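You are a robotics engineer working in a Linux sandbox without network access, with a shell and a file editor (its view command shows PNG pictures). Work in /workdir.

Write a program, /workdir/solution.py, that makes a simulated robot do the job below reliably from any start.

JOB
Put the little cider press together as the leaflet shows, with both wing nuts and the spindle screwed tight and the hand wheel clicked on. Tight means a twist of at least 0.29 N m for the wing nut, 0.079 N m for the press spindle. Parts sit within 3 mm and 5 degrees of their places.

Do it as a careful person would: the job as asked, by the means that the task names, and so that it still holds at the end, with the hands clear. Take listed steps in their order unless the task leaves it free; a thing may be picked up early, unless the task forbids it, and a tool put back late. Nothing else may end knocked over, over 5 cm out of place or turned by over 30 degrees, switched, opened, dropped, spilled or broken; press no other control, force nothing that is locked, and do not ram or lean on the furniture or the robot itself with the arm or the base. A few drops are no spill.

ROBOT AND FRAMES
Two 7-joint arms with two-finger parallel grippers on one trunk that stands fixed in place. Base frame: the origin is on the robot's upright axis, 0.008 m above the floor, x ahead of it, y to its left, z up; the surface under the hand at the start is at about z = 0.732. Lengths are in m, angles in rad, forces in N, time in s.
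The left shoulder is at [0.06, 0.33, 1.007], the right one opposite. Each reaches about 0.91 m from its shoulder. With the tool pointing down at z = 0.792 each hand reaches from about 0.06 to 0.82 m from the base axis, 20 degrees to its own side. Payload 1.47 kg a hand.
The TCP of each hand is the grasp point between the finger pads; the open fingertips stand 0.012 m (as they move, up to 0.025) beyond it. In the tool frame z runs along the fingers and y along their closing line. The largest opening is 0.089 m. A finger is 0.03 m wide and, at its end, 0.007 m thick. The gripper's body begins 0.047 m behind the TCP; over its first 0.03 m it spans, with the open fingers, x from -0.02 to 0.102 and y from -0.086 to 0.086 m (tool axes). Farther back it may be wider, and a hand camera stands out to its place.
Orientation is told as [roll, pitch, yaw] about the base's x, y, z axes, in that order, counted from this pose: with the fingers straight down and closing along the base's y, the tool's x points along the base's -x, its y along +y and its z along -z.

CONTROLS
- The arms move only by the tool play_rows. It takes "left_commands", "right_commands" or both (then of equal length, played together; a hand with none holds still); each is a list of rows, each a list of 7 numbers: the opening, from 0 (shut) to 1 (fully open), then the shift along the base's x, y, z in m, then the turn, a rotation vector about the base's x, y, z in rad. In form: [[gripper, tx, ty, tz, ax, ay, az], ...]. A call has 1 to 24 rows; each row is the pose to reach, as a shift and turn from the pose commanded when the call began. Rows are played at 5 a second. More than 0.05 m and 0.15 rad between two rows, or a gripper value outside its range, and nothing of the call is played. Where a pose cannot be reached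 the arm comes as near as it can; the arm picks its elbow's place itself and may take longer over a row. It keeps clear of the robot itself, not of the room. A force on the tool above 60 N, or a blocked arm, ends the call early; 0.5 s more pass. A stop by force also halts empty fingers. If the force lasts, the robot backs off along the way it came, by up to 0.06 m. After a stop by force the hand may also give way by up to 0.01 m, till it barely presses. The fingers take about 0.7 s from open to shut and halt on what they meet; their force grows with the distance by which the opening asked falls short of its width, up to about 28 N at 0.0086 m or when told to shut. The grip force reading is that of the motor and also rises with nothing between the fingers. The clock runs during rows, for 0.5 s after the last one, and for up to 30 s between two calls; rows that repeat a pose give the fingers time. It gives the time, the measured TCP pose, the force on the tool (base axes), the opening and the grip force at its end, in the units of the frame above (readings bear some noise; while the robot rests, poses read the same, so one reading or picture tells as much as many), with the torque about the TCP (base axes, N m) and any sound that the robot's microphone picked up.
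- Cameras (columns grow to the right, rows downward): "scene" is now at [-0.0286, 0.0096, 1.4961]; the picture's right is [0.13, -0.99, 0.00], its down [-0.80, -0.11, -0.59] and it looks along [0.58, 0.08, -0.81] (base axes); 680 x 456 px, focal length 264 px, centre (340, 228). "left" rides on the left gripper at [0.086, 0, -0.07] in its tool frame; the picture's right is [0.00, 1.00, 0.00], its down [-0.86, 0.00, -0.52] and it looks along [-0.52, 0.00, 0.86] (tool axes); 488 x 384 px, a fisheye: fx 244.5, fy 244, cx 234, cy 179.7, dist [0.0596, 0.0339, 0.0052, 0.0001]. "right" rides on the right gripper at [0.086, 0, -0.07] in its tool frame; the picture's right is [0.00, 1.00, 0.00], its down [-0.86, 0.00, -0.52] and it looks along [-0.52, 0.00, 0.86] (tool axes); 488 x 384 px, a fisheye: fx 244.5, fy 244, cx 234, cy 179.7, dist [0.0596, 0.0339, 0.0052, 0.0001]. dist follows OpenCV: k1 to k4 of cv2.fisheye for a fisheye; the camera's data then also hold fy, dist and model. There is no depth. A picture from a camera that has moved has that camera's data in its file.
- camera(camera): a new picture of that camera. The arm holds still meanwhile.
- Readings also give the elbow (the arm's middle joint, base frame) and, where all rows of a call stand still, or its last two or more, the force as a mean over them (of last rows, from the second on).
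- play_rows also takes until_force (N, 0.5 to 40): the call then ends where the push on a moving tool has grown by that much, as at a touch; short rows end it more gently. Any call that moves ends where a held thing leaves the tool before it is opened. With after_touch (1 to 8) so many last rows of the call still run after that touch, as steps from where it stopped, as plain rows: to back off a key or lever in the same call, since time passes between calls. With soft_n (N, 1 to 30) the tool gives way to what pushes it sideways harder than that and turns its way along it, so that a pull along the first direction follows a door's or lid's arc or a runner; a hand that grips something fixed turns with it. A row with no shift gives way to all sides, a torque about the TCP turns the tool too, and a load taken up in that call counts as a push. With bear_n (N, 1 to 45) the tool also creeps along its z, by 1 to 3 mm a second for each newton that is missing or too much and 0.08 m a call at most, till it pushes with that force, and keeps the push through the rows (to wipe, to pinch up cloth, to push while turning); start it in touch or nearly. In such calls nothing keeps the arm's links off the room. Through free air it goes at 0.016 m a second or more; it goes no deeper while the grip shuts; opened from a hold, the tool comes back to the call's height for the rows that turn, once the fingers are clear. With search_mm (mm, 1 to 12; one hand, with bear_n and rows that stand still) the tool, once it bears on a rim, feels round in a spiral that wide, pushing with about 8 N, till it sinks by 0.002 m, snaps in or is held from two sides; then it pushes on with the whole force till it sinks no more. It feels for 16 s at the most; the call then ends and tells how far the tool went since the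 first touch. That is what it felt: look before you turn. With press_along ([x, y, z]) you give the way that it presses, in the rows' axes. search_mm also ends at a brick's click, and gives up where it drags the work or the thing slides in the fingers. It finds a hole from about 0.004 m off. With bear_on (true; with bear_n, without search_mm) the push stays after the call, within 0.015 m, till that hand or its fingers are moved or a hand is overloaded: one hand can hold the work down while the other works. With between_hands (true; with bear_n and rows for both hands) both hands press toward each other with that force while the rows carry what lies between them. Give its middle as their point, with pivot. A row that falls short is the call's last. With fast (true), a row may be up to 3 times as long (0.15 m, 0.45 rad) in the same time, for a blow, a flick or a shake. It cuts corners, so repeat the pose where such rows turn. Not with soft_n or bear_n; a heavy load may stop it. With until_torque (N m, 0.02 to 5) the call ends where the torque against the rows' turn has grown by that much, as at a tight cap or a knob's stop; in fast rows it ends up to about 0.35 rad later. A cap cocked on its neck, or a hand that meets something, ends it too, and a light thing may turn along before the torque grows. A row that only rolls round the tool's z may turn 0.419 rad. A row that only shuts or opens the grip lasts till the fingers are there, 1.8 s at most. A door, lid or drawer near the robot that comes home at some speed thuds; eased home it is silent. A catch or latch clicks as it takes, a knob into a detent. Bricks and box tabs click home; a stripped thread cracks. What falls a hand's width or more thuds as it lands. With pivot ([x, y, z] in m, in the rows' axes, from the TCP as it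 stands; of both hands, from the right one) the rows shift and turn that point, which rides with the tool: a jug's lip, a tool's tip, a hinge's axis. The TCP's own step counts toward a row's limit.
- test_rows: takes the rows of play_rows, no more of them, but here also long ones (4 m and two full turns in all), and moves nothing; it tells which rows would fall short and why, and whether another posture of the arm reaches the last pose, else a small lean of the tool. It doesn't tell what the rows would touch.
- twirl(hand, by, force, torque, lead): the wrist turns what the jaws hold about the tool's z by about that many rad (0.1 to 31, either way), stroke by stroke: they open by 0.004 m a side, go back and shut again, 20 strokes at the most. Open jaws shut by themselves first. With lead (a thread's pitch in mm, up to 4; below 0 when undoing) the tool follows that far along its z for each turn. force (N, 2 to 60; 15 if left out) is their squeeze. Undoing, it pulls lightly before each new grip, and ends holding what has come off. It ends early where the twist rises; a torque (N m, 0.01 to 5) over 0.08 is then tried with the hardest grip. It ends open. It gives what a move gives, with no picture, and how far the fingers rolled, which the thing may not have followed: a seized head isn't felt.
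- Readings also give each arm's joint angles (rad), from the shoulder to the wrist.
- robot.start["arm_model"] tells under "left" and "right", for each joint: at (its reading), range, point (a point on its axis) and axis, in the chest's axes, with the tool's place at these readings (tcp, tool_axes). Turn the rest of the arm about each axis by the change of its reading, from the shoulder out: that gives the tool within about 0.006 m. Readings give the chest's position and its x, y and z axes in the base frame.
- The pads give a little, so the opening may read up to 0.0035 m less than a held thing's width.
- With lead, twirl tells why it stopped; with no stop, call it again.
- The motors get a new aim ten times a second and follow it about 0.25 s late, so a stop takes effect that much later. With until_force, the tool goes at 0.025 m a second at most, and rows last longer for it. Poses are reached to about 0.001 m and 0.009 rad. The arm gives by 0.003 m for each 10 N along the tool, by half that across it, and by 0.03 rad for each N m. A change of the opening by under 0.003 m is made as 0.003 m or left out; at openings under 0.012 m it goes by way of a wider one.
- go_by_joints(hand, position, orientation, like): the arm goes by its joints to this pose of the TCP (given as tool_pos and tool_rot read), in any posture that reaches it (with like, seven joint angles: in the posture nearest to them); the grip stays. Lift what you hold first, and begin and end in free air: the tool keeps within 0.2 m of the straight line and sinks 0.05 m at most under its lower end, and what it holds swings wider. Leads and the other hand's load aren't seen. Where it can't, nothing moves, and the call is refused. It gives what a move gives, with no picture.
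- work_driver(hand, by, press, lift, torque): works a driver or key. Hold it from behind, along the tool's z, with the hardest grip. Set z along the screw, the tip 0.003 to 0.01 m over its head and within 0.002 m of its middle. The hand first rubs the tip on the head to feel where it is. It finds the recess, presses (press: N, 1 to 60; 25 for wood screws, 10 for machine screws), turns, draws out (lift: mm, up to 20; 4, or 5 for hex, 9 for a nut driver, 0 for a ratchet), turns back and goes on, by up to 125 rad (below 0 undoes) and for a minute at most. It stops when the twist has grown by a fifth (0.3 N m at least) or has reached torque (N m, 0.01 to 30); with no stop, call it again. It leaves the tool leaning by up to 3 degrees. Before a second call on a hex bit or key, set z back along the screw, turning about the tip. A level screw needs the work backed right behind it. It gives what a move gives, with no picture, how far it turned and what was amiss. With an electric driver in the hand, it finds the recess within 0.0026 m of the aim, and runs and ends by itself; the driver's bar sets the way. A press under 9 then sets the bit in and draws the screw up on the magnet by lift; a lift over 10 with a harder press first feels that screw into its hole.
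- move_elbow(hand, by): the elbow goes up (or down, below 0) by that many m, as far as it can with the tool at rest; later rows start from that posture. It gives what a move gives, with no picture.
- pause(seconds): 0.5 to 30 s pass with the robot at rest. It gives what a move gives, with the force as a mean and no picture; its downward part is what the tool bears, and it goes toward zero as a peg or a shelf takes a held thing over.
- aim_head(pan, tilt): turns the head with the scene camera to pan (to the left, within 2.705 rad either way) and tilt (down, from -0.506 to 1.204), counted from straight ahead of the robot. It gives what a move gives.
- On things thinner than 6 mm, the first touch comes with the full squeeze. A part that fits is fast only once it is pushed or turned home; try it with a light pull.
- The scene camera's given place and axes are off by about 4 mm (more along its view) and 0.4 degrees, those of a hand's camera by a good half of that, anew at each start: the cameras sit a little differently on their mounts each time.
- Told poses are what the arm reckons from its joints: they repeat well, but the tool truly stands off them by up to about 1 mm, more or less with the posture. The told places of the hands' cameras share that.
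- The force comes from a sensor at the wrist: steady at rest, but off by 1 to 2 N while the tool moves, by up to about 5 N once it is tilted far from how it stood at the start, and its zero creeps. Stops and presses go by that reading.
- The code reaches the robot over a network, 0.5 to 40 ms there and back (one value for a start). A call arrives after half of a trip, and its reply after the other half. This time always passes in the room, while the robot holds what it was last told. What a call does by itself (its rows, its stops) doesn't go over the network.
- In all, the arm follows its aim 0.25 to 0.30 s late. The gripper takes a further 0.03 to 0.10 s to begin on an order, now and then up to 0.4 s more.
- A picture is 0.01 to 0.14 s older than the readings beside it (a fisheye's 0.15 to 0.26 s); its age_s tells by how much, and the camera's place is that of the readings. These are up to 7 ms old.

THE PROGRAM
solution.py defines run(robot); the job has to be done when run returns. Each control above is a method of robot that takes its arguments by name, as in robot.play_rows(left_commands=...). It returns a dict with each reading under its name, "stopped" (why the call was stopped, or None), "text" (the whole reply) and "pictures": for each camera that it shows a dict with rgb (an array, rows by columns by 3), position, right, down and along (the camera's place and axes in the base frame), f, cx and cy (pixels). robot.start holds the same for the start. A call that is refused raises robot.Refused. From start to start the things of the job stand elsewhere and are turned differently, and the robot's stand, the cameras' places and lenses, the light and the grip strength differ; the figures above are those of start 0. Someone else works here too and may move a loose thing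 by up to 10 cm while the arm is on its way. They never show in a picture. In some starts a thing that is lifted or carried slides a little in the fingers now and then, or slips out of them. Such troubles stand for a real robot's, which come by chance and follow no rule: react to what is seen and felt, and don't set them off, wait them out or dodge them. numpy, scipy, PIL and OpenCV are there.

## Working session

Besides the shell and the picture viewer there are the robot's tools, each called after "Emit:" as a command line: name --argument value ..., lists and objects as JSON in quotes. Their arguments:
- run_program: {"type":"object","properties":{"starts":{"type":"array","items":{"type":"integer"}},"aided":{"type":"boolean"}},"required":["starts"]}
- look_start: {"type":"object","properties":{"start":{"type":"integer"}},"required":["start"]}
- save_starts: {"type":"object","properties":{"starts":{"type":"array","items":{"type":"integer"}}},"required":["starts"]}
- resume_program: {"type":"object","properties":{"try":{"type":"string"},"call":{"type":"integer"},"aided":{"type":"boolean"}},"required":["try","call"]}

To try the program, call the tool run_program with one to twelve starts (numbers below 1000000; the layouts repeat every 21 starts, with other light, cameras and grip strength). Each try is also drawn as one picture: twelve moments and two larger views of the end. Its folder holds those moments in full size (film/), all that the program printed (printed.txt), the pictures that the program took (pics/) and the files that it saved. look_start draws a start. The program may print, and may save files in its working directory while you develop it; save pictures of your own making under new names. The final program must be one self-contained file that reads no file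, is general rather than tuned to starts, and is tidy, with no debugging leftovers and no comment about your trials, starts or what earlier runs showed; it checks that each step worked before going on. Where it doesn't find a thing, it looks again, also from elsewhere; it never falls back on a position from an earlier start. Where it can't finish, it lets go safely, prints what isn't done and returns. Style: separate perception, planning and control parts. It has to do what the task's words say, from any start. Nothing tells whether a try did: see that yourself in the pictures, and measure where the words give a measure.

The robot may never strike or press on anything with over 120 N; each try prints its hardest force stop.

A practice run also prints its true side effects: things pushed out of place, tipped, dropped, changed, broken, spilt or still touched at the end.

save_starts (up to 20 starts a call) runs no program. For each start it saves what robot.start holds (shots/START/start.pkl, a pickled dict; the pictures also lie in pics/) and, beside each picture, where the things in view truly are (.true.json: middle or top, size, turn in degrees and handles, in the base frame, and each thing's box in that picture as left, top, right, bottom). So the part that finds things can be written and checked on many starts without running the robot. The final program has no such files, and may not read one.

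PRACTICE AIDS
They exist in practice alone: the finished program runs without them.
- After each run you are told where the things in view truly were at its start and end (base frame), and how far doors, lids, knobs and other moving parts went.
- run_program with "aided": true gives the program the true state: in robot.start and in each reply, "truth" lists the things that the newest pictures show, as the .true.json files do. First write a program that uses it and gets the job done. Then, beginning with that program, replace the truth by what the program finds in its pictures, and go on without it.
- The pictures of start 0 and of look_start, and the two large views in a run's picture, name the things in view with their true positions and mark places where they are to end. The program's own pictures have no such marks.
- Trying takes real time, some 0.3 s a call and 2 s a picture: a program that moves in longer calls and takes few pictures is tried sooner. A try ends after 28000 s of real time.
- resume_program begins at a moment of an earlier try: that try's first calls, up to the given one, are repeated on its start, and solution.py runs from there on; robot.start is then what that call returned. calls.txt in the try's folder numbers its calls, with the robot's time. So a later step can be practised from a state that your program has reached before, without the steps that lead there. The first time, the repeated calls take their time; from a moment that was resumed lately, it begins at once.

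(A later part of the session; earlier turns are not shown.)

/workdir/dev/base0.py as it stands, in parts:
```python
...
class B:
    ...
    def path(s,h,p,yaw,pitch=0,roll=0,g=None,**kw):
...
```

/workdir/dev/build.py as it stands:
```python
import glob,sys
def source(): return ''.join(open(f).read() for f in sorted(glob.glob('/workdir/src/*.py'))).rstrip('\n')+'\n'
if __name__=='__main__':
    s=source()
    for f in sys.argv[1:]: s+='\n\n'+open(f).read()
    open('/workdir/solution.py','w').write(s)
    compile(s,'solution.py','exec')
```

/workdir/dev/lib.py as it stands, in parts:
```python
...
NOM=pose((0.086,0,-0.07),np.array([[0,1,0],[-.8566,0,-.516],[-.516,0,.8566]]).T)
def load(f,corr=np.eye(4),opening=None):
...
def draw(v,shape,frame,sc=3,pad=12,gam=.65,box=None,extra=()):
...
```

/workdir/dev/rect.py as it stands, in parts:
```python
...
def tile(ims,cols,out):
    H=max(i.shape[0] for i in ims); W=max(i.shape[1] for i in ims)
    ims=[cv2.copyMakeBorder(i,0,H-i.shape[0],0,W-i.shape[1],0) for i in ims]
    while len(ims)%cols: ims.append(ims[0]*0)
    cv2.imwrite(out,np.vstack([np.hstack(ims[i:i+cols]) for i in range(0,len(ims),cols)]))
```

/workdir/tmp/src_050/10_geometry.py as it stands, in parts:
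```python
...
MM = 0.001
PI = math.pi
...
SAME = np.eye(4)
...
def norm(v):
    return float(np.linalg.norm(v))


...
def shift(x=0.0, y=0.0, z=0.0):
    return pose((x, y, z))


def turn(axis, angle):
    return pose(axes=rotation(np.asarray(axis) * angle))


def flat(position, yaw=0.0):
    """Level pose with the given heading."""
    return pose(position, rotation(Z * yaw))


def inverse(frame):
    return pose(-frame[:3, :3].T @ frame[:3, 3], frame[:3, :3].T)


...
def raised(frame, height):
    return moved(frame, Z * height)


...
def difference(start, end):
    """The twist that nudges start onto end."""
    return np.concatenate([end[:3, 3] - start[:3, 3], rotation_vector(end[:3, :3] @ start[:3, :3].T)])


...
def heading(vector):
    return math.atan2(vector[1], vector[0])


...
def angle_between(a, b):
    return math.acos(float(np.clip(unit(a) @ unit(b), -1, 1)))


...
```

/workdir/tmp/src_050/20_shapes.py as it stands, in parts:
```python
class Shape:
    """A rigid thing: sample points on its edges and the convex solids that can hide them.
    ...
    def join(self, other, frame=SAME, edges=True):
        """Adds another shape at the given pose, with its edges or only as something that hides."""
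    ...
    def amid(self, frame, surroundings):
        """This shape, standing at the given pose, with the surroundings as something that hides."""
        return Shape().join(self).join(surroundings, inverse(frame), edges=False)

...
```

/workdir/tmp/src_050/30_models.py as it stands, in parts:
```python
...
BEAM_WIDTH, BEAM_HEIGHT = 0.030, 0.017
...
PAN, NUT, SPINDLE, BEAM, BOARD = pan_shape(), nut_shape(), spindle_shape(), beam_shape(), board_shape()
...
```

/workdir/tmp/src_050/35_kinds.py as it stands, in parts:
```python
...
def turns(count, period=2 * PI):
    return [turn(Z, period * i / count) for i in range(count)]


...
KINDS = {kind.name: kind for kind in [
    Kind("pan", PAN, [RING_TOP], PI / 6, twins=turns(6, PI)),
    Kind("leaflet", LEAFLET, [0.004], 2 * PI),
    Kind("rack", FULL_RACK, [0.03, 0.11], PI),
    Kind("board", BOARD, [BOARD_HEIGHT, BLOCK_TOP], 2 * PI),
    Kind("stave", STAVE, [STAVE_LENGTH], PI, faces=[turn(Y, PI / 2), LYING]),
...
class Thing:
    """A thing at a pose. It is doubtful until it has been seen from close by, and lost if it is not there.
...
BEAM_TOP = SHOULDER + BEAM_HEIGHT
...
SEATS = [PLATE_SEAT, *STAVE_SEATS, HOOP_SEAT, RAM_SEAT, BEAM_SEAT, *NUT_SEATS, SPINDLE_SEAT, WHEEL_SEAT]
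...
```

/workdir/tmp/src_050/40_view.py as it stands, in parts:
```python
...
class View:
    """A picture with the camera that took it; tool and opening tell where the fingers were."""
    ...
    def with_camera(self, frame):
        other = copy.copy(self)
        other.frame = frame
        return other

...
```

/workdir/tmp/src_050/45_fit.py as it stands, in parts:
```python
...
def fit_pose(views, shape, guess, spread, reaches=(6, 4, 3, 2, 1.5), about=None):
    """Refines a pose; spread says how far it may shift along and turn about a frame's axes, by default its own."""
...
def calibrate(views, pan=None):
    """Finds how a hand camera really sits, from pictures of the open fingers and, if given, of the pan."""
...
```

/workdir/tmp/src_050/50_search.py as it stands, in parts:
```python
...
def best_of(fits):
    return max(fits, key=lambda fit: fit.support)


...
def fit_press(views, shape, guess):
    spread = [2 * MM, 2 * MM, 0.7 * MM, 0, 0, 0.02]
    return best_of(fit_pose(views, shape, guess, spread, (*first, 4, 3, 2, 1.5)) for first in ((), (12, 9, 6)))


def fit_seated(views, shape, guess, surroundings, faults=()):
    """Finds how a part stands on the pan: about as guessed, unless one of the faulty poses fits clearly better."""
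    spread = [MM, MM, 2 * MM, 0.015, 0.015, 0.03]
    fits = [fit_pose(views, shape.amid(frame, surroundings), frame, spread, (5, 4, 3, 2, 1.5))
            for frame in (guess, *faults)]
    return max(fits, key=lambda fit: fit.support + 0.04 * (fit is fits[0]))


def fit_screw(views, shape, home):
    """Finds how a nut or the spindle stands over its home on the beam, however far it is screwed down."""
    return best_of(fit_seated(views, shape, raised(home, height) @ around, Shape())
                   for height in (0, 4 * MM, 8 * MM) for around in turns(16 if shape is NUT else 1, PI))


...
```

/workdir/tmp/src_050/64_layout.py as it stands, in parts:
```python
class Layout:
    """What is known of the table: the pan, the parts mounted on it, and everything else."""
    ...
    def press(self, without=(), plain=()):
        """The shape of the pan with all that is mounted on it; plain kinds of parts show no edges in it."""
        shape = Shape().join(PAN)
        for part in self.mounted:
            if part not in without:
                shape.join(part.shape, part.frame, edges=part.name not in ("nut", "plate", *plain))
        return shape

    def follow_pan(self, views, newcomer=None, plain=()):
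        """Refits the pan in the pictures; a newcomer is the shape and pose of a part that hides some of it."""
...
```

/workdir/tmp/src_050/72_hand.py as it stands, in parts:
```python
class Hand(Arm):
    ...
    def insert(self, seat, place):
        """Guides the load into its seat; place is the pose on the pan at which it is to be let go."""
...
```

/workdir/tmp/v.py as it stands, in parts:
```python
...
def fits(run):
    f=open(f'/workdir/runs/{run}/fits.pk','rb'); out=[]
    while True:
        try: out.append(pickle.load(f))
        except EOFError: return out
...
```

View /workdir/runs/051_start184/film.png

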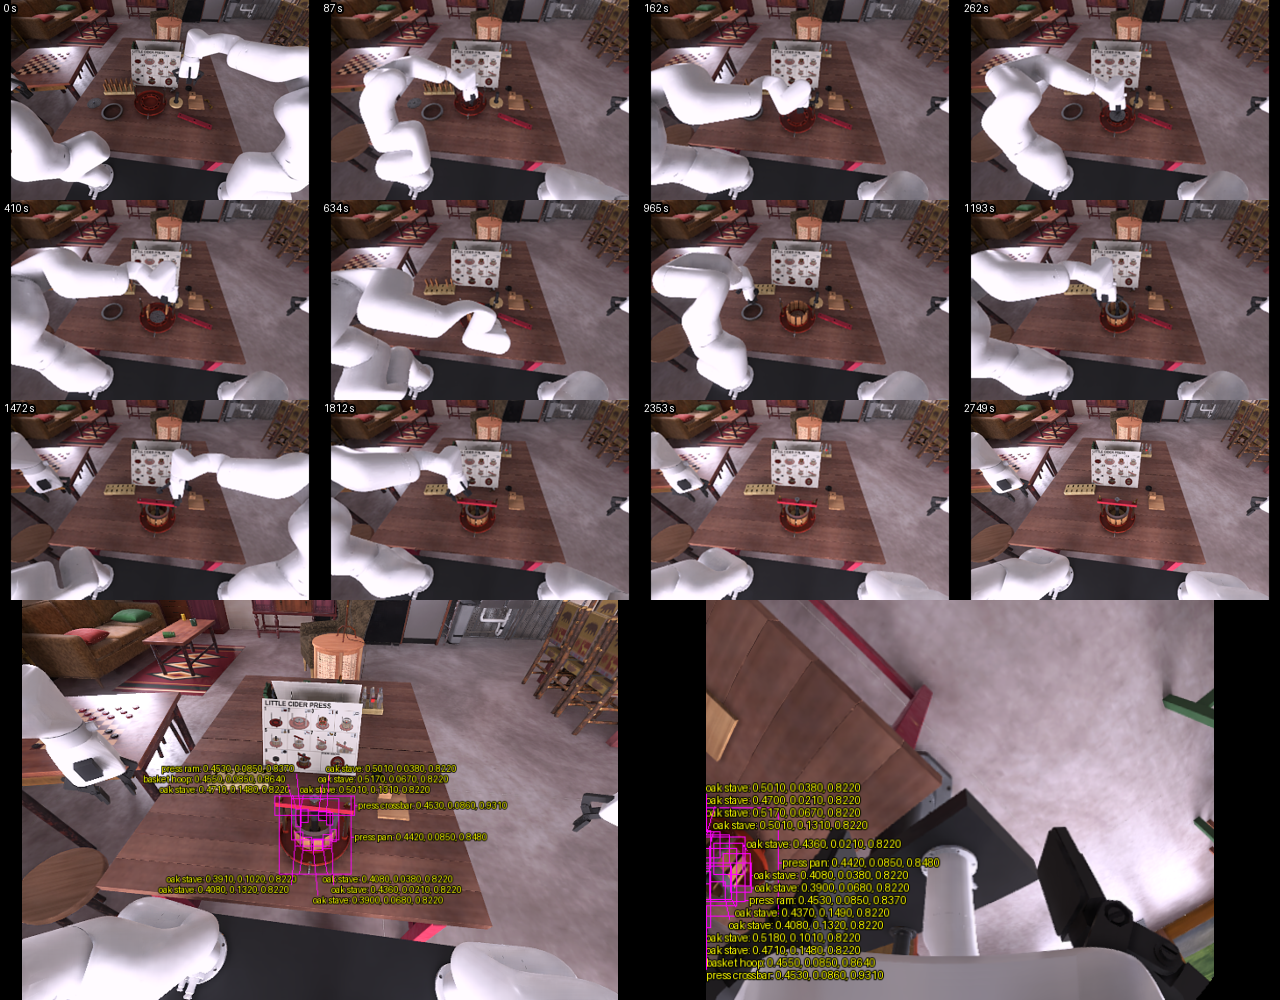

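```bash
cd /workdir && python3 - <<'EOF'
import cv2,numpy as np
ims=[cv2.imread(f'/workdir/runs/051_start184/pics/{n}_left.png') for n in (1397,1428)]
cv2.imwrite('/workdir/tmp/a.png',cv2.resize(np.hstack(ims),None,fx=1.7,fy=1.7,interpolation=cv2.INTER_CUBIC))
EOF
sed -n 150,201p src/50_search.py; cat src/40_view.py; grep -n "SPINDLE" -A8 src/30_models.py | head -40
```

```text
    blue, half = overview.maps(round(floor + 0.004, 4))[1][..., 2], round(0.26 / overview.cell)
    cells = (np.indices((2 * half + 1, 2 * half + 1)).transpose(1, 2, 0) - half) * overview.cell
    spots = []
    for yaw in np.arange(-0.5, 0.51, 0.025):
        ahead, aside = np.moveaxis(cells @ rotation(Z * yaw)[:2, :2], 2, 0)
        paper = (ahead > 0) & (ahead < 0.012) & (np.abs(aside) < 0.21)
        table = (np.abs(ahead) < 0.012) & (np.abs(aside) < 0.25) & ~paper
        scores = cv2.filter2D(blue, -1, paper / paper.sum() - table / table.sum())
        scores[:near] = 0
        peak = np.array(np.unravel_index(scores.argmax(), scores.shape))
        spots.append((scores.max(), flat((*(overview.corner + peak * overview.cell), floor), yaw)))
    return max(spots, key=lambda spot: spot[0])[1]


def fit_held(view, shape, hold, slack=2 * MM):
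    """Finds how a part sits between the pads; the fit's frame is its pose in the tool's axes.

    A part that is held by its rim may also sag.
    """
    pads, overhang = view.tool @ shift(z=fingertip(view.opening) - 0.01), abs(carry(hold, shape.middle)[1])
    spread = [slack, 0.3 * MM + 0.004 * overhang, slack, 0.004 + 0.3 * overhang, 20 * slack, 5 * slack]
    fit = fit_pose([view], shape, view.tool @ hold, spread, (8, 6, 4, 3, 2, 1.5), pads)
    fit.frame = inverse(view.tool) @ fit.frame
    return fit


def fit_swung(view, shape, hold):
    """Finds how a part sits that may have swung far about the line between the places where the pads touch it.

    A pose in which little of the part is in sight counts for less.
    """
    skin = carry(hold, shape.skin)
    reach = np.linalg.norm(skin[:, ::2] - (0, fingertip(view.opening) - 0.01), axis=1)
    pivot = pose(skin[np.argsort(0.05 * reach + np.abs(np.abs(skin[:, 1]) - view.opening / 2))[:12]].mean(0))
    fits = [fit_held(view, shape, pivot @ turn(Y, angle) @ inverse(pivot) @ hold, 4 * MM)
            for angle in np.arange(-1.2, 1.3, 0.15)]
    return best_of(Fit(fit.frame, fit.support * min(1, fit.count / 70), fit.count) for fit in fits)


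def fit_press(views, shape, guess):
    spread = [2 * MM, 2 * MM, 0.7 * MM, 0, 0, 0.02]
    return best_of(fit_pose(views, shape, guess, spread, (*first, 4, 3, 2, 1.5)) for first in ((), (12, 9, 6)))


def fit_seated(views, shape, guess, surroundings, faults=()):
    """Finds how a part stands on the pan: about as guessed, unless one of the faulty poses fits clearly better."""
    spread = [MM, MM, 2 * MM, 0.015, 0.015, 0.03]
    fits = [fit_pose(views, shape.amid(frame, surroundings), frame, spread, (5, 4, 3, 2, 1.5))
            for frame in (guess, *faults)]
    return max(fits, key=lambda fit: fit.support + 0.04 * (fit is fits[0]))


# ======================================================================================
# Perception
# ======================================================================================

class View:
    """A picture with the camera that took it; tool and opening tell where the fingers were."""

    def __init__(self, picture, correction=SAME, tool=None, opening=None):
        axes = np.array([picture["right"], picture["down"], picture["along"]], float).T
        self.frame = rigid(pose(picture["position"], axes)) @ correction
        self.focal = np.array([picture["f"], picture.get("fy", picture["f"])])
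        self.centre = np.array([picture["cx"], picture["cy"]])
        self.fisheye = np.array(picture["dist"]) if picture.get("model") == "fisheye" else None
        self.tool, self.opening = tool, opening
        self.rgb = cv2.GaussianBlur(picture["rgb"].astype(np.float32), (0, 0), 0.5)

    @property
    def eye(self):
        return self.frame[:3, 3]

    def project(self, points, frame=None):
        frame = self.frame if frame is None else frame
        local = (np.asarray(points) - frame[:3, 3]) @ frame[:3, :3]
        if self.fisheye is None:
            return local[..., :2] / np.maximum(local[..., 2:], 1e-3) * self.focal + self.centre
        radius = np.maximum(np.hypot(local[..., 0], local[..., 1]), 1e-12)
        scale = self._bend(np.arctan2(radius, local[..., 2])) / radius
        return local[..., :2] * scale[..., None] * self.focal + self.centre

    def _bend(self, angle):
        k, square = self.fisheye, angle * angle
        return angle * (1 + square * (k[0] + square * (k[1] + square * (k[2] + square * k[3]))))

    def with_camera(self, frame):
        other = copy.copy(self)
        other.frame = frame
        return other

    def shows(self, points, behind_hand=False):
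        """Tells which points lie in the picture and are not behind the hand that bears the camera."""
        pixels = self.project(points)
        height, width = self.rgb.shape[:2]
        shown = np.all((pixels > 4) & (pixels < (width - 5, height - 5)), axis=-1)
        if self.tool is not None and not behind_hand:
            to_tool = inverse(self.tool)
            shown &= ~hand_shape(self.opening).hides(carry(to_tool, points), carry(to_tool, self.eye), 1.2 * MM)
        return shown

    def merit(self, points):
        """From 0 to 1, how well the picture shows the points from above."""
        sight = self.eye - points
        steepness = np.clip(sight[..., 2] / np.linalg.norm(sight, axis=-1), 0, 1)
        return steepness ** 6 * self.shows(points.reshape(-1, 3)).reshape(steepness.shape)

    def sample(self, image, pixels):
        pixels = pixels.astype(np.float32)
        return cv2.remap(image, pixels[..., 0], pixels[..., 1], cv2.INTER_CUBIC, borderMode=cv2.BORDER_REPLICATE)

    def edges_near(self, points, tangents, reach):
        """Looks across each model edge, up to reach pixels far, for the likeliest edge in the picture.

        Returns the pixels found, the directions in which it looked and a weight from 0 to 1 for each.
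        """
        if not len(points):
            return np.zeros((0, 2)), np.zeros((0, 2)), np.zeros(0)
        pixels = self.project(points)
        along = unit(self.project(points + tangents * 0.2 * MM) - pixels)
        across = np.stack([-along[:, 1], along[:, 0]], 1)
        steps = np.arange(-reach - 1, reach + 1.01, 0.5)
        line = pixels[:, None] + steps[None, :, None] * across[:, None]
        rows = [self.sample(self.rgb, line + side * along[:, None]) for side in (-1.0, 0.0, 1.0)]
        profile = sum(rows) / 3
        light = np.sqrt(profile[:, 1:-1].mean(2) + 15) / 10
        slope = np.linalg.norm(profile[:, 2:] - profile[:, :-2], axis=2) / light
        drift = np.linalg.norm(rows[2] - rows[0], axis=2)[:, 1:-1] / 2 / light
        before, middle, after = slope[:, :-2], slope[:, 1:-1], slope[:, 2:]
        strength = np.maximum(middle - 1.2 * drift[:, 1:-1] - 1.0, 0) * (middle >= before) * (middle > after)
        merit = strength / (strength + 12) * np.exp(-(steps[2:-2] / reach) ** 2 * 1.5)
        index = np.arange(len(points)), merit.argmax(1)
        curve = np.minimum(before[index] - 2 * middle[index] + after[index], -1e-6)
        offset = steps[2:-2][index[1]] + 0.25 * np.clip((before[index] - after[index]) / curve, -1, 1)
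        return pixels + offset[:, None] * across, across, strength[index] ** 2 / (strength[index] ** 2 + 16)


128:PAN, NUT, SPINDLE, BEAM, BOARD = pan_shape(), nut_shape(), spindle_shape(), beam_shape(), board_shape()
129-LEAFLET = leaflet_shape()
130-RACK = Shape(5 * MM).prism(rectangle(0.252, 0.1), 0, 0.03)
131-POCKETS = [shift(0.042 * (column - 2.5), 0.028 * row, 0.01) for column in range(6) for row in (-1, 1)]
132-STAVE = Shape(3 * MM).prism(rectangle(STAVE_THICKNESS, STAVE_WIDTH), 0, STAVE_LENGTH)
133-FULL_RACK = functools.reduce(lambda shape, pocket: shape.join(STAVE, pocket), POCKETS, Shape().join(RACK))
134-HOOP = Shape(4 * MM).tube(HOOP_INSIDE, HOOP_RADIUS, 0, HOOP_HEIGHT)
135-PLATE = (Shape(4 * MM).circle(DISC_RADIUS, 0.005).solid(polygon(DISC_RADIUS, 16), 0, 0.005)
136-         .join(Shape().cylinder(0.008, 0.005, PLATE_HEIGHT)))
```

View /workdir/tmp/a.png

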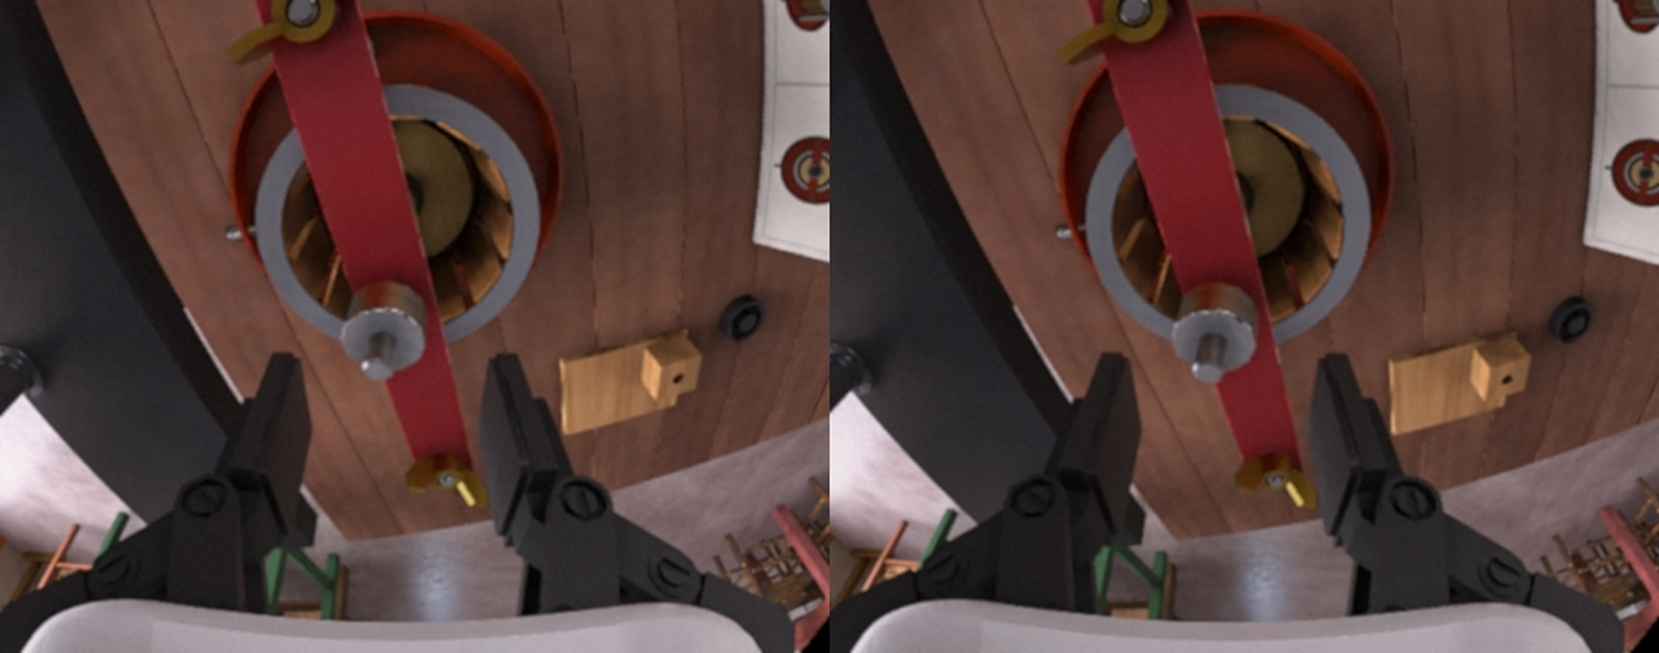

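```bash
cd /workdir && grep -n "def spindle_shape" -A12 src/30_models.py; grep -n "def amid" -A10 src/20_shapes.py; grep -n "def hides" -A25 src/20_shapes.py; grep -n "def beam_shape" -A12 src/30_models.py; cat dev/lib.py | head -40; cat runs/051_start184/pics/1428_left.json | head -c 700; cat dev/dbg.py
```

```text
86:def spindle_shape():
87-    """Origin under the collar, z toward the peg that takes the wheel."""
88-    shape = Shape(1.6 * MM).cylinder(COLLAR_RADIUS, 0, COLLAR_HEIGHT)
89-    shape.cylinder(0.0044, COLLAR_HEIGHT, PEG_TOP, foot=False)
90-    return shape.cylinder(0.0047, -THREAD_LENGTH, 0, top=False)
91-
92-
93-def beam_shape():
94-    shape = Shape(4 * MM).prism(rectangle(0.24, BEAM_WIDTH), 0, BEAM_HEIGHT)
95-    shape.spacing = 2 * MM
96-    shape.circle(0.0063, BEAM_HEIGHT)
97-    return shape.circle(0.0048, BEAM_HEIGHT, -POST_OFFSET).circle(0.0048, BEAM_HEIGHT, POST_OFFSET)
98-
116:    def amid(self, frame, surroundings):
117-        """This shape, standing at the given pose, with the surroundings as something that hides."""
118-        return Shape().join(self).join(surroundings, inverse(frame), edges=False)
119-
120-    def seen_from(self, eye):
121-        """The sample points, those of the cylinders moved to where the eye sees their outline."""
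122-        sight = eye - self.points
123-        sight -= self.tangents * np.sum(sight * self.tangents, 1, keepdims=True)
124-        ratio = np.abs(self.radii) / np.maximum(np.linalg.norm(sight, axis=1), np.abs(self.radii) + 1e-9)
125-        sight = unit(sight)
126-        sideways = np.cross(self.tangents, sight) * (self.radii * np.sqrt(1 - ratio ** 2))[:, None]
129:    def hides(self, points, eye, margin=-0.2 * MM):
130-        """Tells for each point whether a solid, grown by the margin, stands between it and the eye."""
131-        hidden = np.zeros(len(points), bool)
132-        for normals, offsets in self.solids:
133-            room = offsets + margin - points @ normals.T
134-            rate = (eye - points) @ normals.T
135-            rate = np.where(np.abs(rate) < 1e-12, 1e-12, rate)
136-            crossing = room / rate
137-            enters = np.where(rate < 0, crossing, 0).max(1)
138-            leaves = np.where(rate > 0, crossing, 1).min(1)
139-            hidden |= np.maximum(enters, 0) < np.minimum(leaves, 1)
140-        return hidden
141-
142-
143-def polygon(radius, corners, phase=0.0):
144-    angles = phase + np.arange(corners) * 2 * PI / corners
145-    return radius * np.stack([np.cos(angles), np.sin(angles)], 1)
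146-
147-
148-def rectangle(length, width, x=0.0, y=0.0):
149-    return np.array([(-1, -1), (1, -1), (1, 1), (-1, 1)]) * (length / 2, width / 2) + (x, y)
150-
151-
93:def beam_shape():
94-    shape = Shape(4 * MM).prism(rectangle(0.24, BEAM_WIDTH), 0, BEAM_HEIGHT)
95-    shape.spacing = 2 * MM
96-    shape.circle(0.0063, BEAM_HEIGHT)
97-    return shape.circle(0.0048, BEAM_HEIGHT, -POST_OFFSET).circle(0.0048, BEAM_HEIGHT, POST_OFFSET)
98-
99-
100-def board_shape():
101-    """The wooden board with the block in which the spindle can stand; origin under the block's hole."""
102-    shape = Shape(5 * MM).prism(rectangle(0.15, 0.12, -0.045, -0.030), 0, BOARD_HEIGHT, foot=False)
103-    shape.spacing = 3 * MM
104-    return shape.prism(rectangle(0.05, 0.05), BOARD_HEIGHT, BLOCK_TOP).circle(0.0063, BLOCK_TOP)
105-
import sys,pickle,glob,os,json,time; sys.path.insert(0,'/workdir/dev')
import build
open('/workdir/tmp/sol_mod.py','w').write(build.source()); sys.path.insert(0,'/workdir/tmp')
from sol_mod import *
from rect import tile
np.set_printoptions(precision=2,suppress=True,linewidth=170)
def rpy_pose(p,r): return pose(p,Rotation.from_euler('xyz',r).as_matrix()@np.diag([-1.,1,-1]))
NOM=pose((0.086,0,-0.07),np.array([[0,1,0],[-.8566,0,-.516],[-.516,0,.8566]]).T)
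def load(f,corr=np.eye(4),opening=None):
    d=pickle.load(open(f,'rb')); r=d.get('read',{}); tool=None; op=None; h=None
    if d.get('model')=='fisheye':
        if 'left_tool_pos' in r:
            h='left' if norm(d['position']-np.array(r['left_tool_pos']))<.13 and abs(norm(d['position']-np.array(r['left_tool_pos']))-.111)<abs(norm(d['position']-np.array(r['right_tool_pos']))-.111) else 'right'
            tool=rpy_pose(r[h+'_tool_pos'],r[h+'_tool_rot']); op=r[h+'_grip_width']
        else:
            tool=View(d).frame@inverse(NOM); op=0.0888
    v=View(d,corr,tool,op if opening is None else opening); v.d=d; v.hand=h; return v
def draw(v,shape,frame,sc=3,pad=12,gam=.65,box=None,extra=()):
    P=shape.seen_from(carry(inverse(frame),v.eye)); ok=~shape.hides(P,carry(inverse(frame),v.eye)); W=carry(frame,P); ok&=v.shows(W)
    uv=v.project(W[ok])
    H,Wd=v.rgb.shape[:2]
    if box is None: box=[int(max(0,uv[:,0].min()-pad)),int(max(0,uv[:,1].min()-pad)),int(min(Wd,uv[:,0].max()+pad)),int(min(H,uv[:,1].max()+pad))] if len(uv) else [0,0,Wd,H]
    im=(255*(v.d['rgb'][box[1]:box[3],box[0]:box[2],::-1]/255.)**gam).astype(np.uint8)
    if sc>20: sc=sc/max(im.shape[:2])
    im=cv2.resize(im,None,fx=sc,fy=sc,interpolation=cv2.INTER_CUBIC)
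    for p in (uv-box[:2]+.5)*sc-.5: cv2.circle(im,(int(round(p[0]*8)),int(round(p[1]*8))),7,(0,255,0),-1,cv2.LINE_AA,3)
    return im
def bundle(views,model,x0,sig,reaches=(6,4,3,2,2,1.5,1.5),hand=True):
    """model(x)-> (shape, [frame per view], [camera correction per view]); same sample count for all x"""
    x=np.array(x0,float); sig=np.array(sig,float); free=np.nonzero(sig>0)[0]
    def pts(x):
        sh,fr,co=model(x); out=[]
        for i,(v,f,c) in enumerate(zip(views,fr,co)):
            s=sh[i] if isinstance(sh,list) else sh
            cf=v.frame@c; e=carry(inverse(f),cf[:3,3]); P=s.seen_from(e); out.append((s,f,cf,e,P,v.project(carry(f,P),cf)))
        return out
    for reach in reaches:
        base=pts(x); obs=[]
        for v,(s,f,cf,e,P,uv) in zip(views,base):
            old=v.frame; v.frame=cf; W=carry(f,P); ok=~s.hides(P,e)
{"position": [0.4739, 0.1693, 1.0857], "right": [0.9686, -0.2488, -0.0008], "down": [-0.2125, -0.829, 0.5174], "along": [-0.1294, -0.5009, -0.8557], "f": 244.5, "cx": 234.0, "cy": 179.7, "fy": 244.0, "dist": [0.0596, 0.0339, 0.0052, 0.0001], "model": "fisheye", "age_s": 0.208}import pickle as _pk, time as _time, sys as _sys
np.set_printoptions(precision=1, suppress=True, linewidth=200)
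_call, _look = Arm.call, Arm.look
_count = [0]; _t0 = _time.time(); _state = {}
def _dbg_call(self, control, **a):
    try: r = _call(self, control, **a)
    finally: _count[0] += 1
    notes = [l for l in r["text"].split("\n") if (l.split(":")[0] not in r or l.startswith(("stopped", "heard"))) and "joints allow" not in l and l != "taken" and "as much as was asked" not in l and not l.startswith("truth")]
    for l in notes:
        if "push on the tool grew" not in l and "force grew" not in l and "torque grew" not in l and "it sank and bears" not in l: print(f"   #{_count[0]} {self.side[0]} !", l[:330])
    if control != "camera": _pk.dump((_count[0], self.side, control, a, self.pose, self.joints, self.force, self.torque, self.opening, r["stopped"], [l for l in r["text"].split("\n") if l.split(":")[0] not in r]), open("calls.pk", "ab"))
    if "search_mm" in a: print("   #%d search z %.1f" % (_count[0], self.pose[2, 3] * 1000))
    if r.get("truth"): _state["truth"] = r["truth"]
    return r
def _dbg_look(self):
    v = _look(self); v.tag = f"v{_count[0]:04d}{self.side[0]}"
    _pk.dump(dict(frame=v.frame, tool=v.tool, opening=v.opening, picture=v.picture, correction=self.correction, truth=_state.get("truth")), open(v.tag + ".pkl", "wb"))
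    return v
_init = View.__init__
def _dbg_init(self, picture, *a, **k):
    _init(self, picture, *a, **k); self.picture = picture
View.__init__ = _dbg_init
Arm.call, Arm.look = _dbg_call, _dbg_look
def say(a, tag=""):
    print(f"#{_count[0]}", tag, "p", a.pose[:3, 3] * 1000, "F", a.force, "T", (a.torque*100).round(), "w %.1f" % (a.opening * 1000), "gf", a._reading("grip_force"))
def show(tag, f):
    fr = getattr(f, "frame", f)
    print(tag, fr[:3, 3] * 1000, "x", (fr[:3, 0] * 1000).round(), "z", (fr[:3, 2] * 1000).round(), "" if fr is f else "sup %.2f n %d" % (f.support, f.count))
_depth = [0]
def _trace_fit(name, guess_at):
    inner = globals()[name]
    def outer(*a, **k):
        _depth[0] += 1
        try: f = inner(*a, **k)
        finally: _depth[0] -= 1
        if not _depth[0]:
            vs = a[0] if isinstance(a[0], list) else [a[0]] if isinstance(a[0], View) else []
            g = f[0] if isinstance(f, list) and f else f
            if isinstance(g, Fit):
                d = difference(a[guess_at], g.frame) if guess_at is not None else None
                print("  ", name, a[1].name if len(a) > 1 and isinstance(a[1], Kind) else "", *[getattr(v, "tag", "?") for v in vs], "sup %.2f n %d" % (g.support, g.count), "at", g.frame[:3, 3] * 1000,
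                      *(["d", d[:3] * 1000, np.degrees(d[3:])] if d is not None else ["scores", [round(x.score, 2) for x in f]] if isinstance(f, list) else []))
                _pk.dump((name, [getattr(v, "tag", "?") for v in vs], a[1].name if len(a) > 1 and isinstance(a[1], Kind) else None, a[guess_at] if guess_at is not None else None, g.frame, g.support), open("fits.pk", "ab"))
        return f
    globals()[name] = outer
for _n, _g in (("fit_pose", 2), ("fit_resting", 2), ("fit_closely", 2), ("fit_held", 2), ("fit_swung", 2), ("fit_press", 2), ("fit_seated", 2), ("fit_screw", 2), ("find_press", 2), ("search", None), ("find_pan", None)):
    _trace_fit(_n, _g)
def _trace(cls, name, after):
    inner = getattr(cls, name)
    def outer(self, *a, **k):
        r = inner(self, *a, **k); after(self, a, k, r); return r
    setattr(cls, name, outer)
_trace(Hand, "lower", lambda h, a, k, r: print("   #%d lower %.0fN left %.1f dxy" % (_count[0], a[1], r * 1000), (h.pose[:2, 3] - a[0][:2, 3]) * 1000, "F", h.force))
_trace(Arm, "grip", lambda h, a, k, r: (a[0] == 0 or .039 < a[0] < .0425) and not _state.get("screwing") and print("   #%d shut %.1f F" % (_count[0], r * 1000), h.force, "tilt %.0f" % np.degrees(angle_between(h.pose[:3, 2], -Z))))
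_screw, _twist = Hand.screw_tight, Arm.twist
def _dbg_screw(self, *a):
    _state["screwing"] = log = []
    log.append("")
    try: return _screw(self, *a)
    finally: print("   twists", *log, "tilt %.1f" % np.degrees(angle_between(self.pose[:3, 2], -Z))); _state["screwing"] = None
def _dbg_twist(self, angle, *a, **k):
    r = _twist(self, angle, *a, **k); _state.get("screwing", []).append(("S" if angle > .1 else "") + "%.0f" % (self.torque[2] * 100)); return r
Hand.screw_tight, Arm.twist = _dbg_screw, _dbg_twist
_fs = Layout.follow_basket
def _dbg_fs(self, views):
    _depth[0] += 1
    try: _fs(self, views)
    finally: _depth[0] -= 1
    print("   leans", *["%d:%.0f" % (SLOTS.index(p.seat.frame) if False else round((np.degrees(heading(p.seat.frame[:3, 3])) - 15) / 30) % 12, np.degrees(difference(np.eye(4), inverse(p.seat.frame) @ p.frame)[4]) if False else np.degrees(p.frame[:3, 2] @ p.seat.frame[:3, 0])) for p in self.mounted if p.name == "stave"], *[p.position[:2] * 1000 for p in self.mounted if p.name == "hoop"], "| true", _true_leans())
Layout.follow_basket = _dbg_fs
def _true_parts():
    T = _state.get("truth") or []; t = [t for t in T if t["name"] == "press pan"]
    if not t: return []
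    t = t[0]; a = np.radians(t["yaw"]); P = flat(np.array([*t["centre"][:2], t["foot_top_z"][0]]) + 0.0115 * bearing(a + PI / 2), a)
    return [(t["name"].split()[-1], carry(inverse(P), t["centre"]) * 1000, t.get("tilt")) for t in T if t["name"] != "press pan"]
def _true_leans():
    return [(round((np.degrees(heading(c)) - 15) / 30) % 12, round(norm(c[:2]), 1), tilt) for n, c, tilt in _true_parts() if n == "stave" and norm(c[:2]) < 125 and tilt >= 2]
_trace(Hand, "enclose", lambda h, a, k, r: print("   #%d enclosed" % _count[0]))
_trace(Arm, "raise_elbow", lambda h, a, k, r: print("   #%d elbow %s %.2f" % (_count[0], h.side[0], h.joints[2])))
_trace(Arm, "ease_off", lambda h, a, k, r: norm((h.force - a[0])[:2]) > 1 and print("   #%d eased" % _count[0], h.force - a[0]))
_hunt = Layout.hunt
def _dbg_hunt(self, views, thing, centre, radius):
    F = _hunt(self, views, thing, centre, radius); tags = [getattr(v, "tag", "?") for v in views]
    _pk.dump((tags, (centre[:2] - radius, centre[:2] + radius), thing.name, thing.colour, [self.table, self.pan, [(t.name, t.frame) for t in self.mounted], [(t.name, t.frame) for t in self.things if t is not thing and not t.lost]]), open("finds.pk", "ab"))
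    _pk.dump(("hunt", tags, thing.name, None, *F[0]), open("fits.pk", "ab"))
    print("   hunt", thing.name, tags[0], *["%.2f %s t%.0f" % (s, (carry(f, thing.shape.middle) * 1000).round(), np.degrees(angle_between(f[:3, 2], Z))) for f, s in F[:1 if radius < .1 else 3]])
    return F
Layout.hunt = _dbg_hunt
_trace(Hand, "set_down", lambda h, a, k, r: print("   #%d set down at" % _count[0], a[0][:3, 3] * 1000))
_calibrate = calibrate
def calibrate(*a):
    c, s = _calibrate(*a); print("   calibrate", difference(np.eye(4), c) * 1000, "%.2f" % s); return c, s
if "Job" in globals():
    _steps = Job.steps
    def _dbg_steps(self):
        for label, step in _steps(self):
            if any(w in label for w in globals().get("SKIP", ())): continue
            def wrapped(label=label, step=step):
                if "upright" in label: return step()
                h = self.hands["left"]; print("== #%d %s t=%.0f real=%.0f" % (_count[0], label, h.readings.get("time", 0), _time.time() - _t0), flush=True)
                _pk.dump(dict(layout=[self.layout.table, self.layout.pan, [(t.name, t.frame) for t in self.layout.mounted], [(t.name, t.frame, t.doubtful, t.lost) for t in self.layout.things]],
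                              hands={s: (h.correction, h.asked) for s, h in self.hands.items()}, readings={k: v for k, v in h.readings.items() if k != "pictures"}, label=label, start={k: h.robot.start[k] for k in ("arm_model", "chest position", "chest axes")}), open("state%04d.pk" % _count[0], "wb"))
                return step()
            yield label, wrapped
    Job.steps = _dbg_steps
    _run = run
    def run(robot):
        _run(robot); _final(robot)
def _final(robot):
    if _state.get("truth"):
        _state["truth"] = robot.camera(camera="scene")["truth"]
        print("FINAL", _true_leans(), sum(n == "stave" and abs(norm(c[:2]) - 66) < 3 for n, c, _ in _true_parts()), *[f"{n} {c} {t}" for n, c, t in _true_parts() if n != "stave"])
    print("." * 2250)
```

```bash
cd /workdir && cat tmp/v.py | head -14; cat > tmp/t70.py <<'EOF'
import sys; sys.path.insert(0,'/workdir/tmp'); sys.path.insert(0,'/workdir/dev')
from lib import *
def recs(f):
    with open(f,'rb') as h:
        while True:
            try: yield pickle.load(h)
            except EOFError: return
def vw(run,tag):
    d=pickle.load(open(f'{run}/{tag}.pkl','rb')); return View(d['picture'],SAME,d['tool'],d['opening']).with_camera(d['frame'])
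def new(views,shape,home):
    sur=Shape().join(BEAM,raised(home,-BEAM_HEIGHT),edges=False)
    return best_of(fit_seated(views,shape,raised(home,h),sur) for h in (0,4*MM,8*MM))
rows=[]
for run in sorted(glob.glob('/workdir/runs/04[1-9]_*')):
    if not os.path.exists(run+'/fits.pk'): continue
    R=[r for r in recs(run+'/fits.pk') if r[0] in('fit_screw','fit_press')]
    pan=None
    for r in R:
        if r[0]=='fit_press': pan=r[4]; continue
        if pan is None or not all(os.path.exists(f'{run}/{t}.pkl') for t in r[1]): continue
        sp=norm((r[3]-pan)[:2,3])<.02
        if not sp: rows.append((0,len(r[1]),r[5],0,(r[4]-r[3])[2,3]*1000,0)); continue
        f=new([vw(run,t) for t in r[1]],SPINDLE,r[3])
        rows.append((1,len(r[1]),r[5],f.support,(r[4]-r[3])[2,3]*1000,(f.frame-r[3])[2,3]*1000))
rows=np.array(rows)
for sp in (0,1):
    for n in (1,2):
        s=rows[(rows[:,0]==sp)&(rows[:,1]==n)]
        print('spindle' if sp else 'nut',n,len(s)); print(np.percentile(s[:,2:],[0,5,50,95,100],axis=0).T)
EOF
python3 tmp/t70.py
```

```text
import sys; sys.path.insert(0,'/workdir/dev')
from lib import *
SH={k:v.shape for k,v in KINDS.items()}
def fits(run):
    f=open(f'/workdir/runs/{run}/fits.pk','rb'); out=[]
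    while True:
        try: out.append(pickle.load(f))
        except EOFError: return out
if __name__=='__main__':
    ims=[]
    for a in sys.argv[1:]:
        run,tag,*rest=a.split(':'); v=lv(f'/workdir/runs/{run}/{tag}.pkl'); fs=[f for f in fits(run) if tag in f[1]]
        if rest and rest[0]=='full' or not fs: ims.append(cv2.resize((255*(v.d['rgb'][...,::-1]/255.)**.65).astype(np.uint8),None,fx=1,fy=1)); continue
        f=fs[0]; name=f[2] or rest[0]; fr=v.tool@f[4] if f[0]=='fit_held' else f[4]
nut 1 86
[[0.41 0.44 0.55 0.65 0.72]
 [0.   0.   0.   0.   0.  ]
 [3.28 4.84 6.54 7.88 8.63]
 [0.   0.   0.   0.   0.  ]]
nut 2 86
[[ 0.47  0.5   0.58  0.66  0.7 ]
 [ 0.    0.    0.    0.    0.  ]
 [-2.28 -1.72 -0.72  0.13  0.69]
 [ 0.    0.    0.    0.    0.  ]]
spindle 1 51
[[ 0.38  0.41  0.5   0.61  0.64]
 [ 0.43  0.47  0.56  0.69  0.72]
 [-1.43 -0.86  8.63  9.25 10.01]
 [-1.4  -0.83  8.67  9.27 10.01]]
spindle 2 47
[[ 0.45  0.48  0.56  0.61  0.64]
 [ 0.45  0.49  0.57  0.63  0.64]
 [-2.21 -1.95 -0.85  0.88  1.15]
 [-2.25 -2.04 -0.87  0.25  0.72]]
```

```bash
cd /workdir && ls runs/051_start184/pics | grep png | sort -n | head -20 | tr '\n' ' '; echo; ls runs/051_start184/pics | grep png | sort -n | awk -F_ '$1>930 && $1<1090' | tr '\n' ' '; cat > tmp/t71.py <<'EOF'
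import sys; sys.path.insert(0,'/workdir/tmp'); sys.path.insert(0,'/workdir/dev')
from lib import *
run='/workdir/runs/051_start184/pics/'
names=sorted([os.path.basename(f)[:-4] for f in glob.glob(run+'*_left.png')],key=lambda n:int(n.split('_')[0]))
def pv(n,corr=SAME,op=0.0888):
    d=json.load(open(run+n+'.json')); d['rgb']=cv2.imread(run+n+'.png')[...,::-1].copy()
    v=View(d,corr,View(d).frame@inverse(NOM),op); v.d=d; return v
names=[n for n in names if int(n.split('_')[0])>0]
c=calibrate([pv(n) for n in names[:3]])[0]
pan=flat((0.4535,0.085,0.742),-PI/2)
views=[pv(n,c) for n in names[3:7]]
rough=fit_pose(views,PAN,pan,[8*MM,8*MM,MM,0,0,.06],(14,10,6,4,3)).frame
c=c@calibrate(views,rough)[0]
views=[pv(n,c) for n in names[3:7]]
f=fit_pose(views,PAN,rough,[2*MM]*3+[0,0,.02],(4,3,2,1.5)); print('corr',difference(SAME,c)*1000,'pan',f.frame[:3,3]*1000,np.degrees(heading(f.frame[:3,0])),f.support)
L=Layout(); L.table=f.frame[2,3]; L.pan=flat((0.4535,0.085,L.table),-PI/2)
for s in SEATS[:-1]:
    t=Thing(KINDS[s.name],s.frame); t.seat=s; L.mounted.append(t)
if __name__=='__main__':
  ims=[]
  for n in ('1428_left',):
    v=pv(n,c,0.05); L.follow_pan([v]); print('pan',L.pan[:3,3]*1000,np.degrees(heading(L.pan[:3,0])),fit_press([v],L.press(),L.pan).support)
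    home=raised(L.pan,BEAM_TOP)
    f=fit_screw([v],SPINDLE,home); print(f.support,f.count,(f.frame-home)[:3,3]*1000); ims.append(draw(v,SPINDLE,f.frame,600))
    sur=Shape().join(L.press([L.mounted[-1]]),L.pan,edges=False)
    for h in (0,4*MM,8*MM):
        f=fit_seated([v],SPINDLE,raised(home,h),sur); print(f.support,f.count,(f.frame-home)[:3,3]*1000)
    ims.append(draw(v,SPINDLE.amid(f.frame,sur),f.frame,600))
  cv2.imwrite('/workdir/tmp/a.png',tile(ims,2) if 0 else np.hstack([cv2.copyMakeBorder(i,0,602-i.shape[0],0,0,0) for i in ims]))
EOF
python3 tmp/t71.py
```

```text
000_left.png 000_right.png 000_scene.png 009_right.png 012_right.png 014_right.png 017_right.png 022_left.png 027_left.png 029_left.png 052_right.png 060_right.png 062_right.png 066_right.png 072_left.png 080_left.png 084_left.png 087_left.png 090_left.png 095_left.png 
981_left.png 983_left.png 988_right.png 992_right.png 1002_left.png 1011_left.png 1023_left.png 1028_left.png 1030_left.png 1033_right.png 1035_right.png 1037_right.png 1039_right.png 1046_left.png 1048_left.png 1050_left.png 1053_left.png 1059_right.png 1061_right.png 1063_right.png 1065_right.png 1071_left.png 1073_left.png 1075_left.png 1077_left.png 1084_right.png 1086_right.png 1088_right.png corr [ 0.41  1.57  7.77 -0.99  6.08 -1.6 ] pan [452.97  84.77 741.73] -90.1916311511127 0.6066506407054206
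pan [452.86  84.6  742.31] -90.44112898614574 0.4622674057235982
0.1807230978724502 148 [0.46 0.21 7.07]
0.1611454714589764 132 [-0.21  0.59 -1.1 ]
0.18725448987169624 131 [ 0.11 -0.31  5.87]
0.1990091284834185 131 [0.65 0.08 7.07]
```

View /workdir/tmp/a.png

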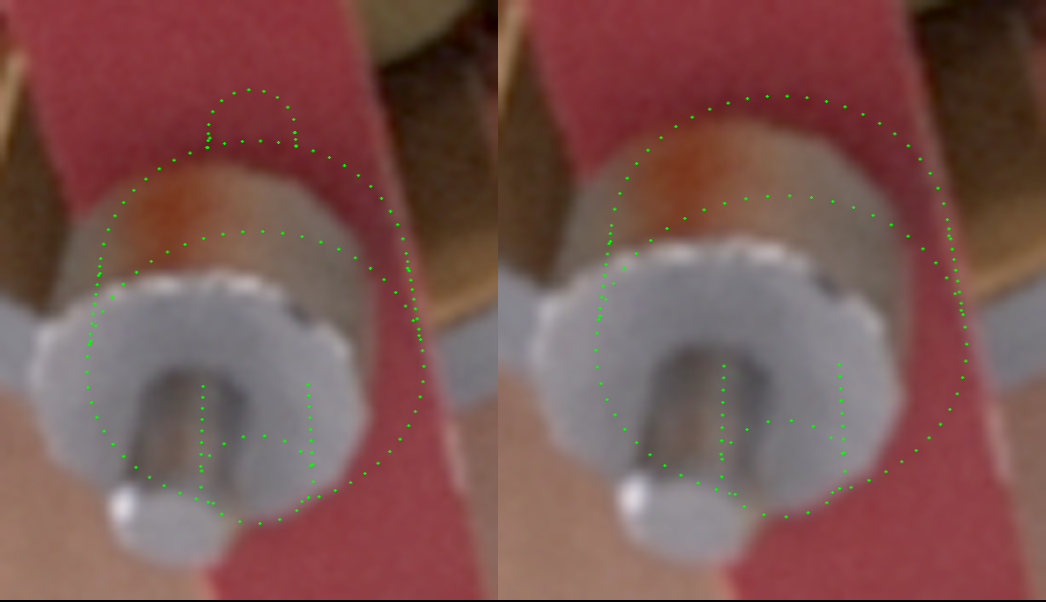

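```bash
cd /workdir && ls runs/051_start184/pics | grep png | sort -n | awk -F_ '$1>975 && $1<1060' | tr '\n' ' '; grep -n "THREAD_LENGTH\|COLLAR_\|PEG_TOP\|RAM_HEIGHT" src/30_models.py | head -4; cat > tmp/t72.py <<'EOF'
from t71 import *
ims=[]
for ns,op in ((('1028_left','1030_left'),.0888),(('1053_left',),.05),(('1428_left',),.05),(('1046_left','1048_left','1050_left'),.0888)):
    vs=[pv(n,c,op) for n in ns]; L.follow_pan(vs)
    home=raised(L.pan,BEAM_TOP); sur=Shape().join(L.press([L.mounted[-1]]),L.pan,edges=False)
    g=[raised(home,h)@shift(z=-.02)@turn(a[:3,0],t)@shift(z=.02) for h in (0,.009,.015) for t in (0,.12) for a in turns(8 if t else 1)]
    f=best_of(fit_pose(vs,SPINDLE.amid(x,sur),x,[3*MM]*3+[.05,.05,0],(8,6,4,3,2,1.5)) for x in g)
    print(ns,'%.2f'%f.support,f.count,(f.frame-home)[:3,3]*1000,f.frame[:3,2],np.degrees(angle_between(f.frame[:3,2],Z)))
    ims+=[draw(v,SPINDLE.amid(f.frame,sur),f.frame,400) for v in vs[-2:]]
cv2.imwrite('/workdir/tmp/a.png',np.hstack([cv2.copyMakeBorder(i,0,402-i.shape[0],0,0,0) for i in ims]))
EOF
cd tmp && python3 t72.py
```

```text
981_left.png 983_left.png 988_right.png 992_right.png 1002_left.png 1011_left.png 1023_left.png 1028_left.png 1030_left.png 1033_right.png 1035_right.png 1037_right.png 1039_right.png 1046_left.png 1048_left.png 1050_left.png 1053_left.png 1059_right.png 88:    shape = Shape(1.6 * MM).cylinder(COLLAR_RADIUS, 0, COLLAR_HEIGHT)
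89:    shape.cylinder(0.0044, COLLAR_HEIGHT, PEG_TOP, foot=False)
90:    return shape.cylinder(0.0047, -THREAD_LENGTH, 0, top=False)
121:DISC_RADIUS, PLATE_HEIGHT, RAM_HEIGHT = 0.0536, 0.020, 0.118
corr [ 0.41  1.57  7.77 -0.99  6.08 -1.6 ] pan [452.97  84.77 741.73] -90.1916311511127 0.6066506407054206
('1028_left', '1030_left') 0.59 247 [-2.94 -0.28  8.16] [-0.13 -0.04  0.99] 7.869226701552768
('1053_left',) 0.64 131 [-3.05  1.14 10.18] [-0.11 -0.06  0.99] 7.146130748578622
('1428_left',) 0.65 131 [-2.96  0.75  9.27] [-0.13 -0.07  0.99] 8.302068698538674
('1046_left', '1048_left', '1050_left') 0.62 132 [-2.67 -0.66  8.33] [-0.13 -0.02  0.99] 7.363068180254354
```

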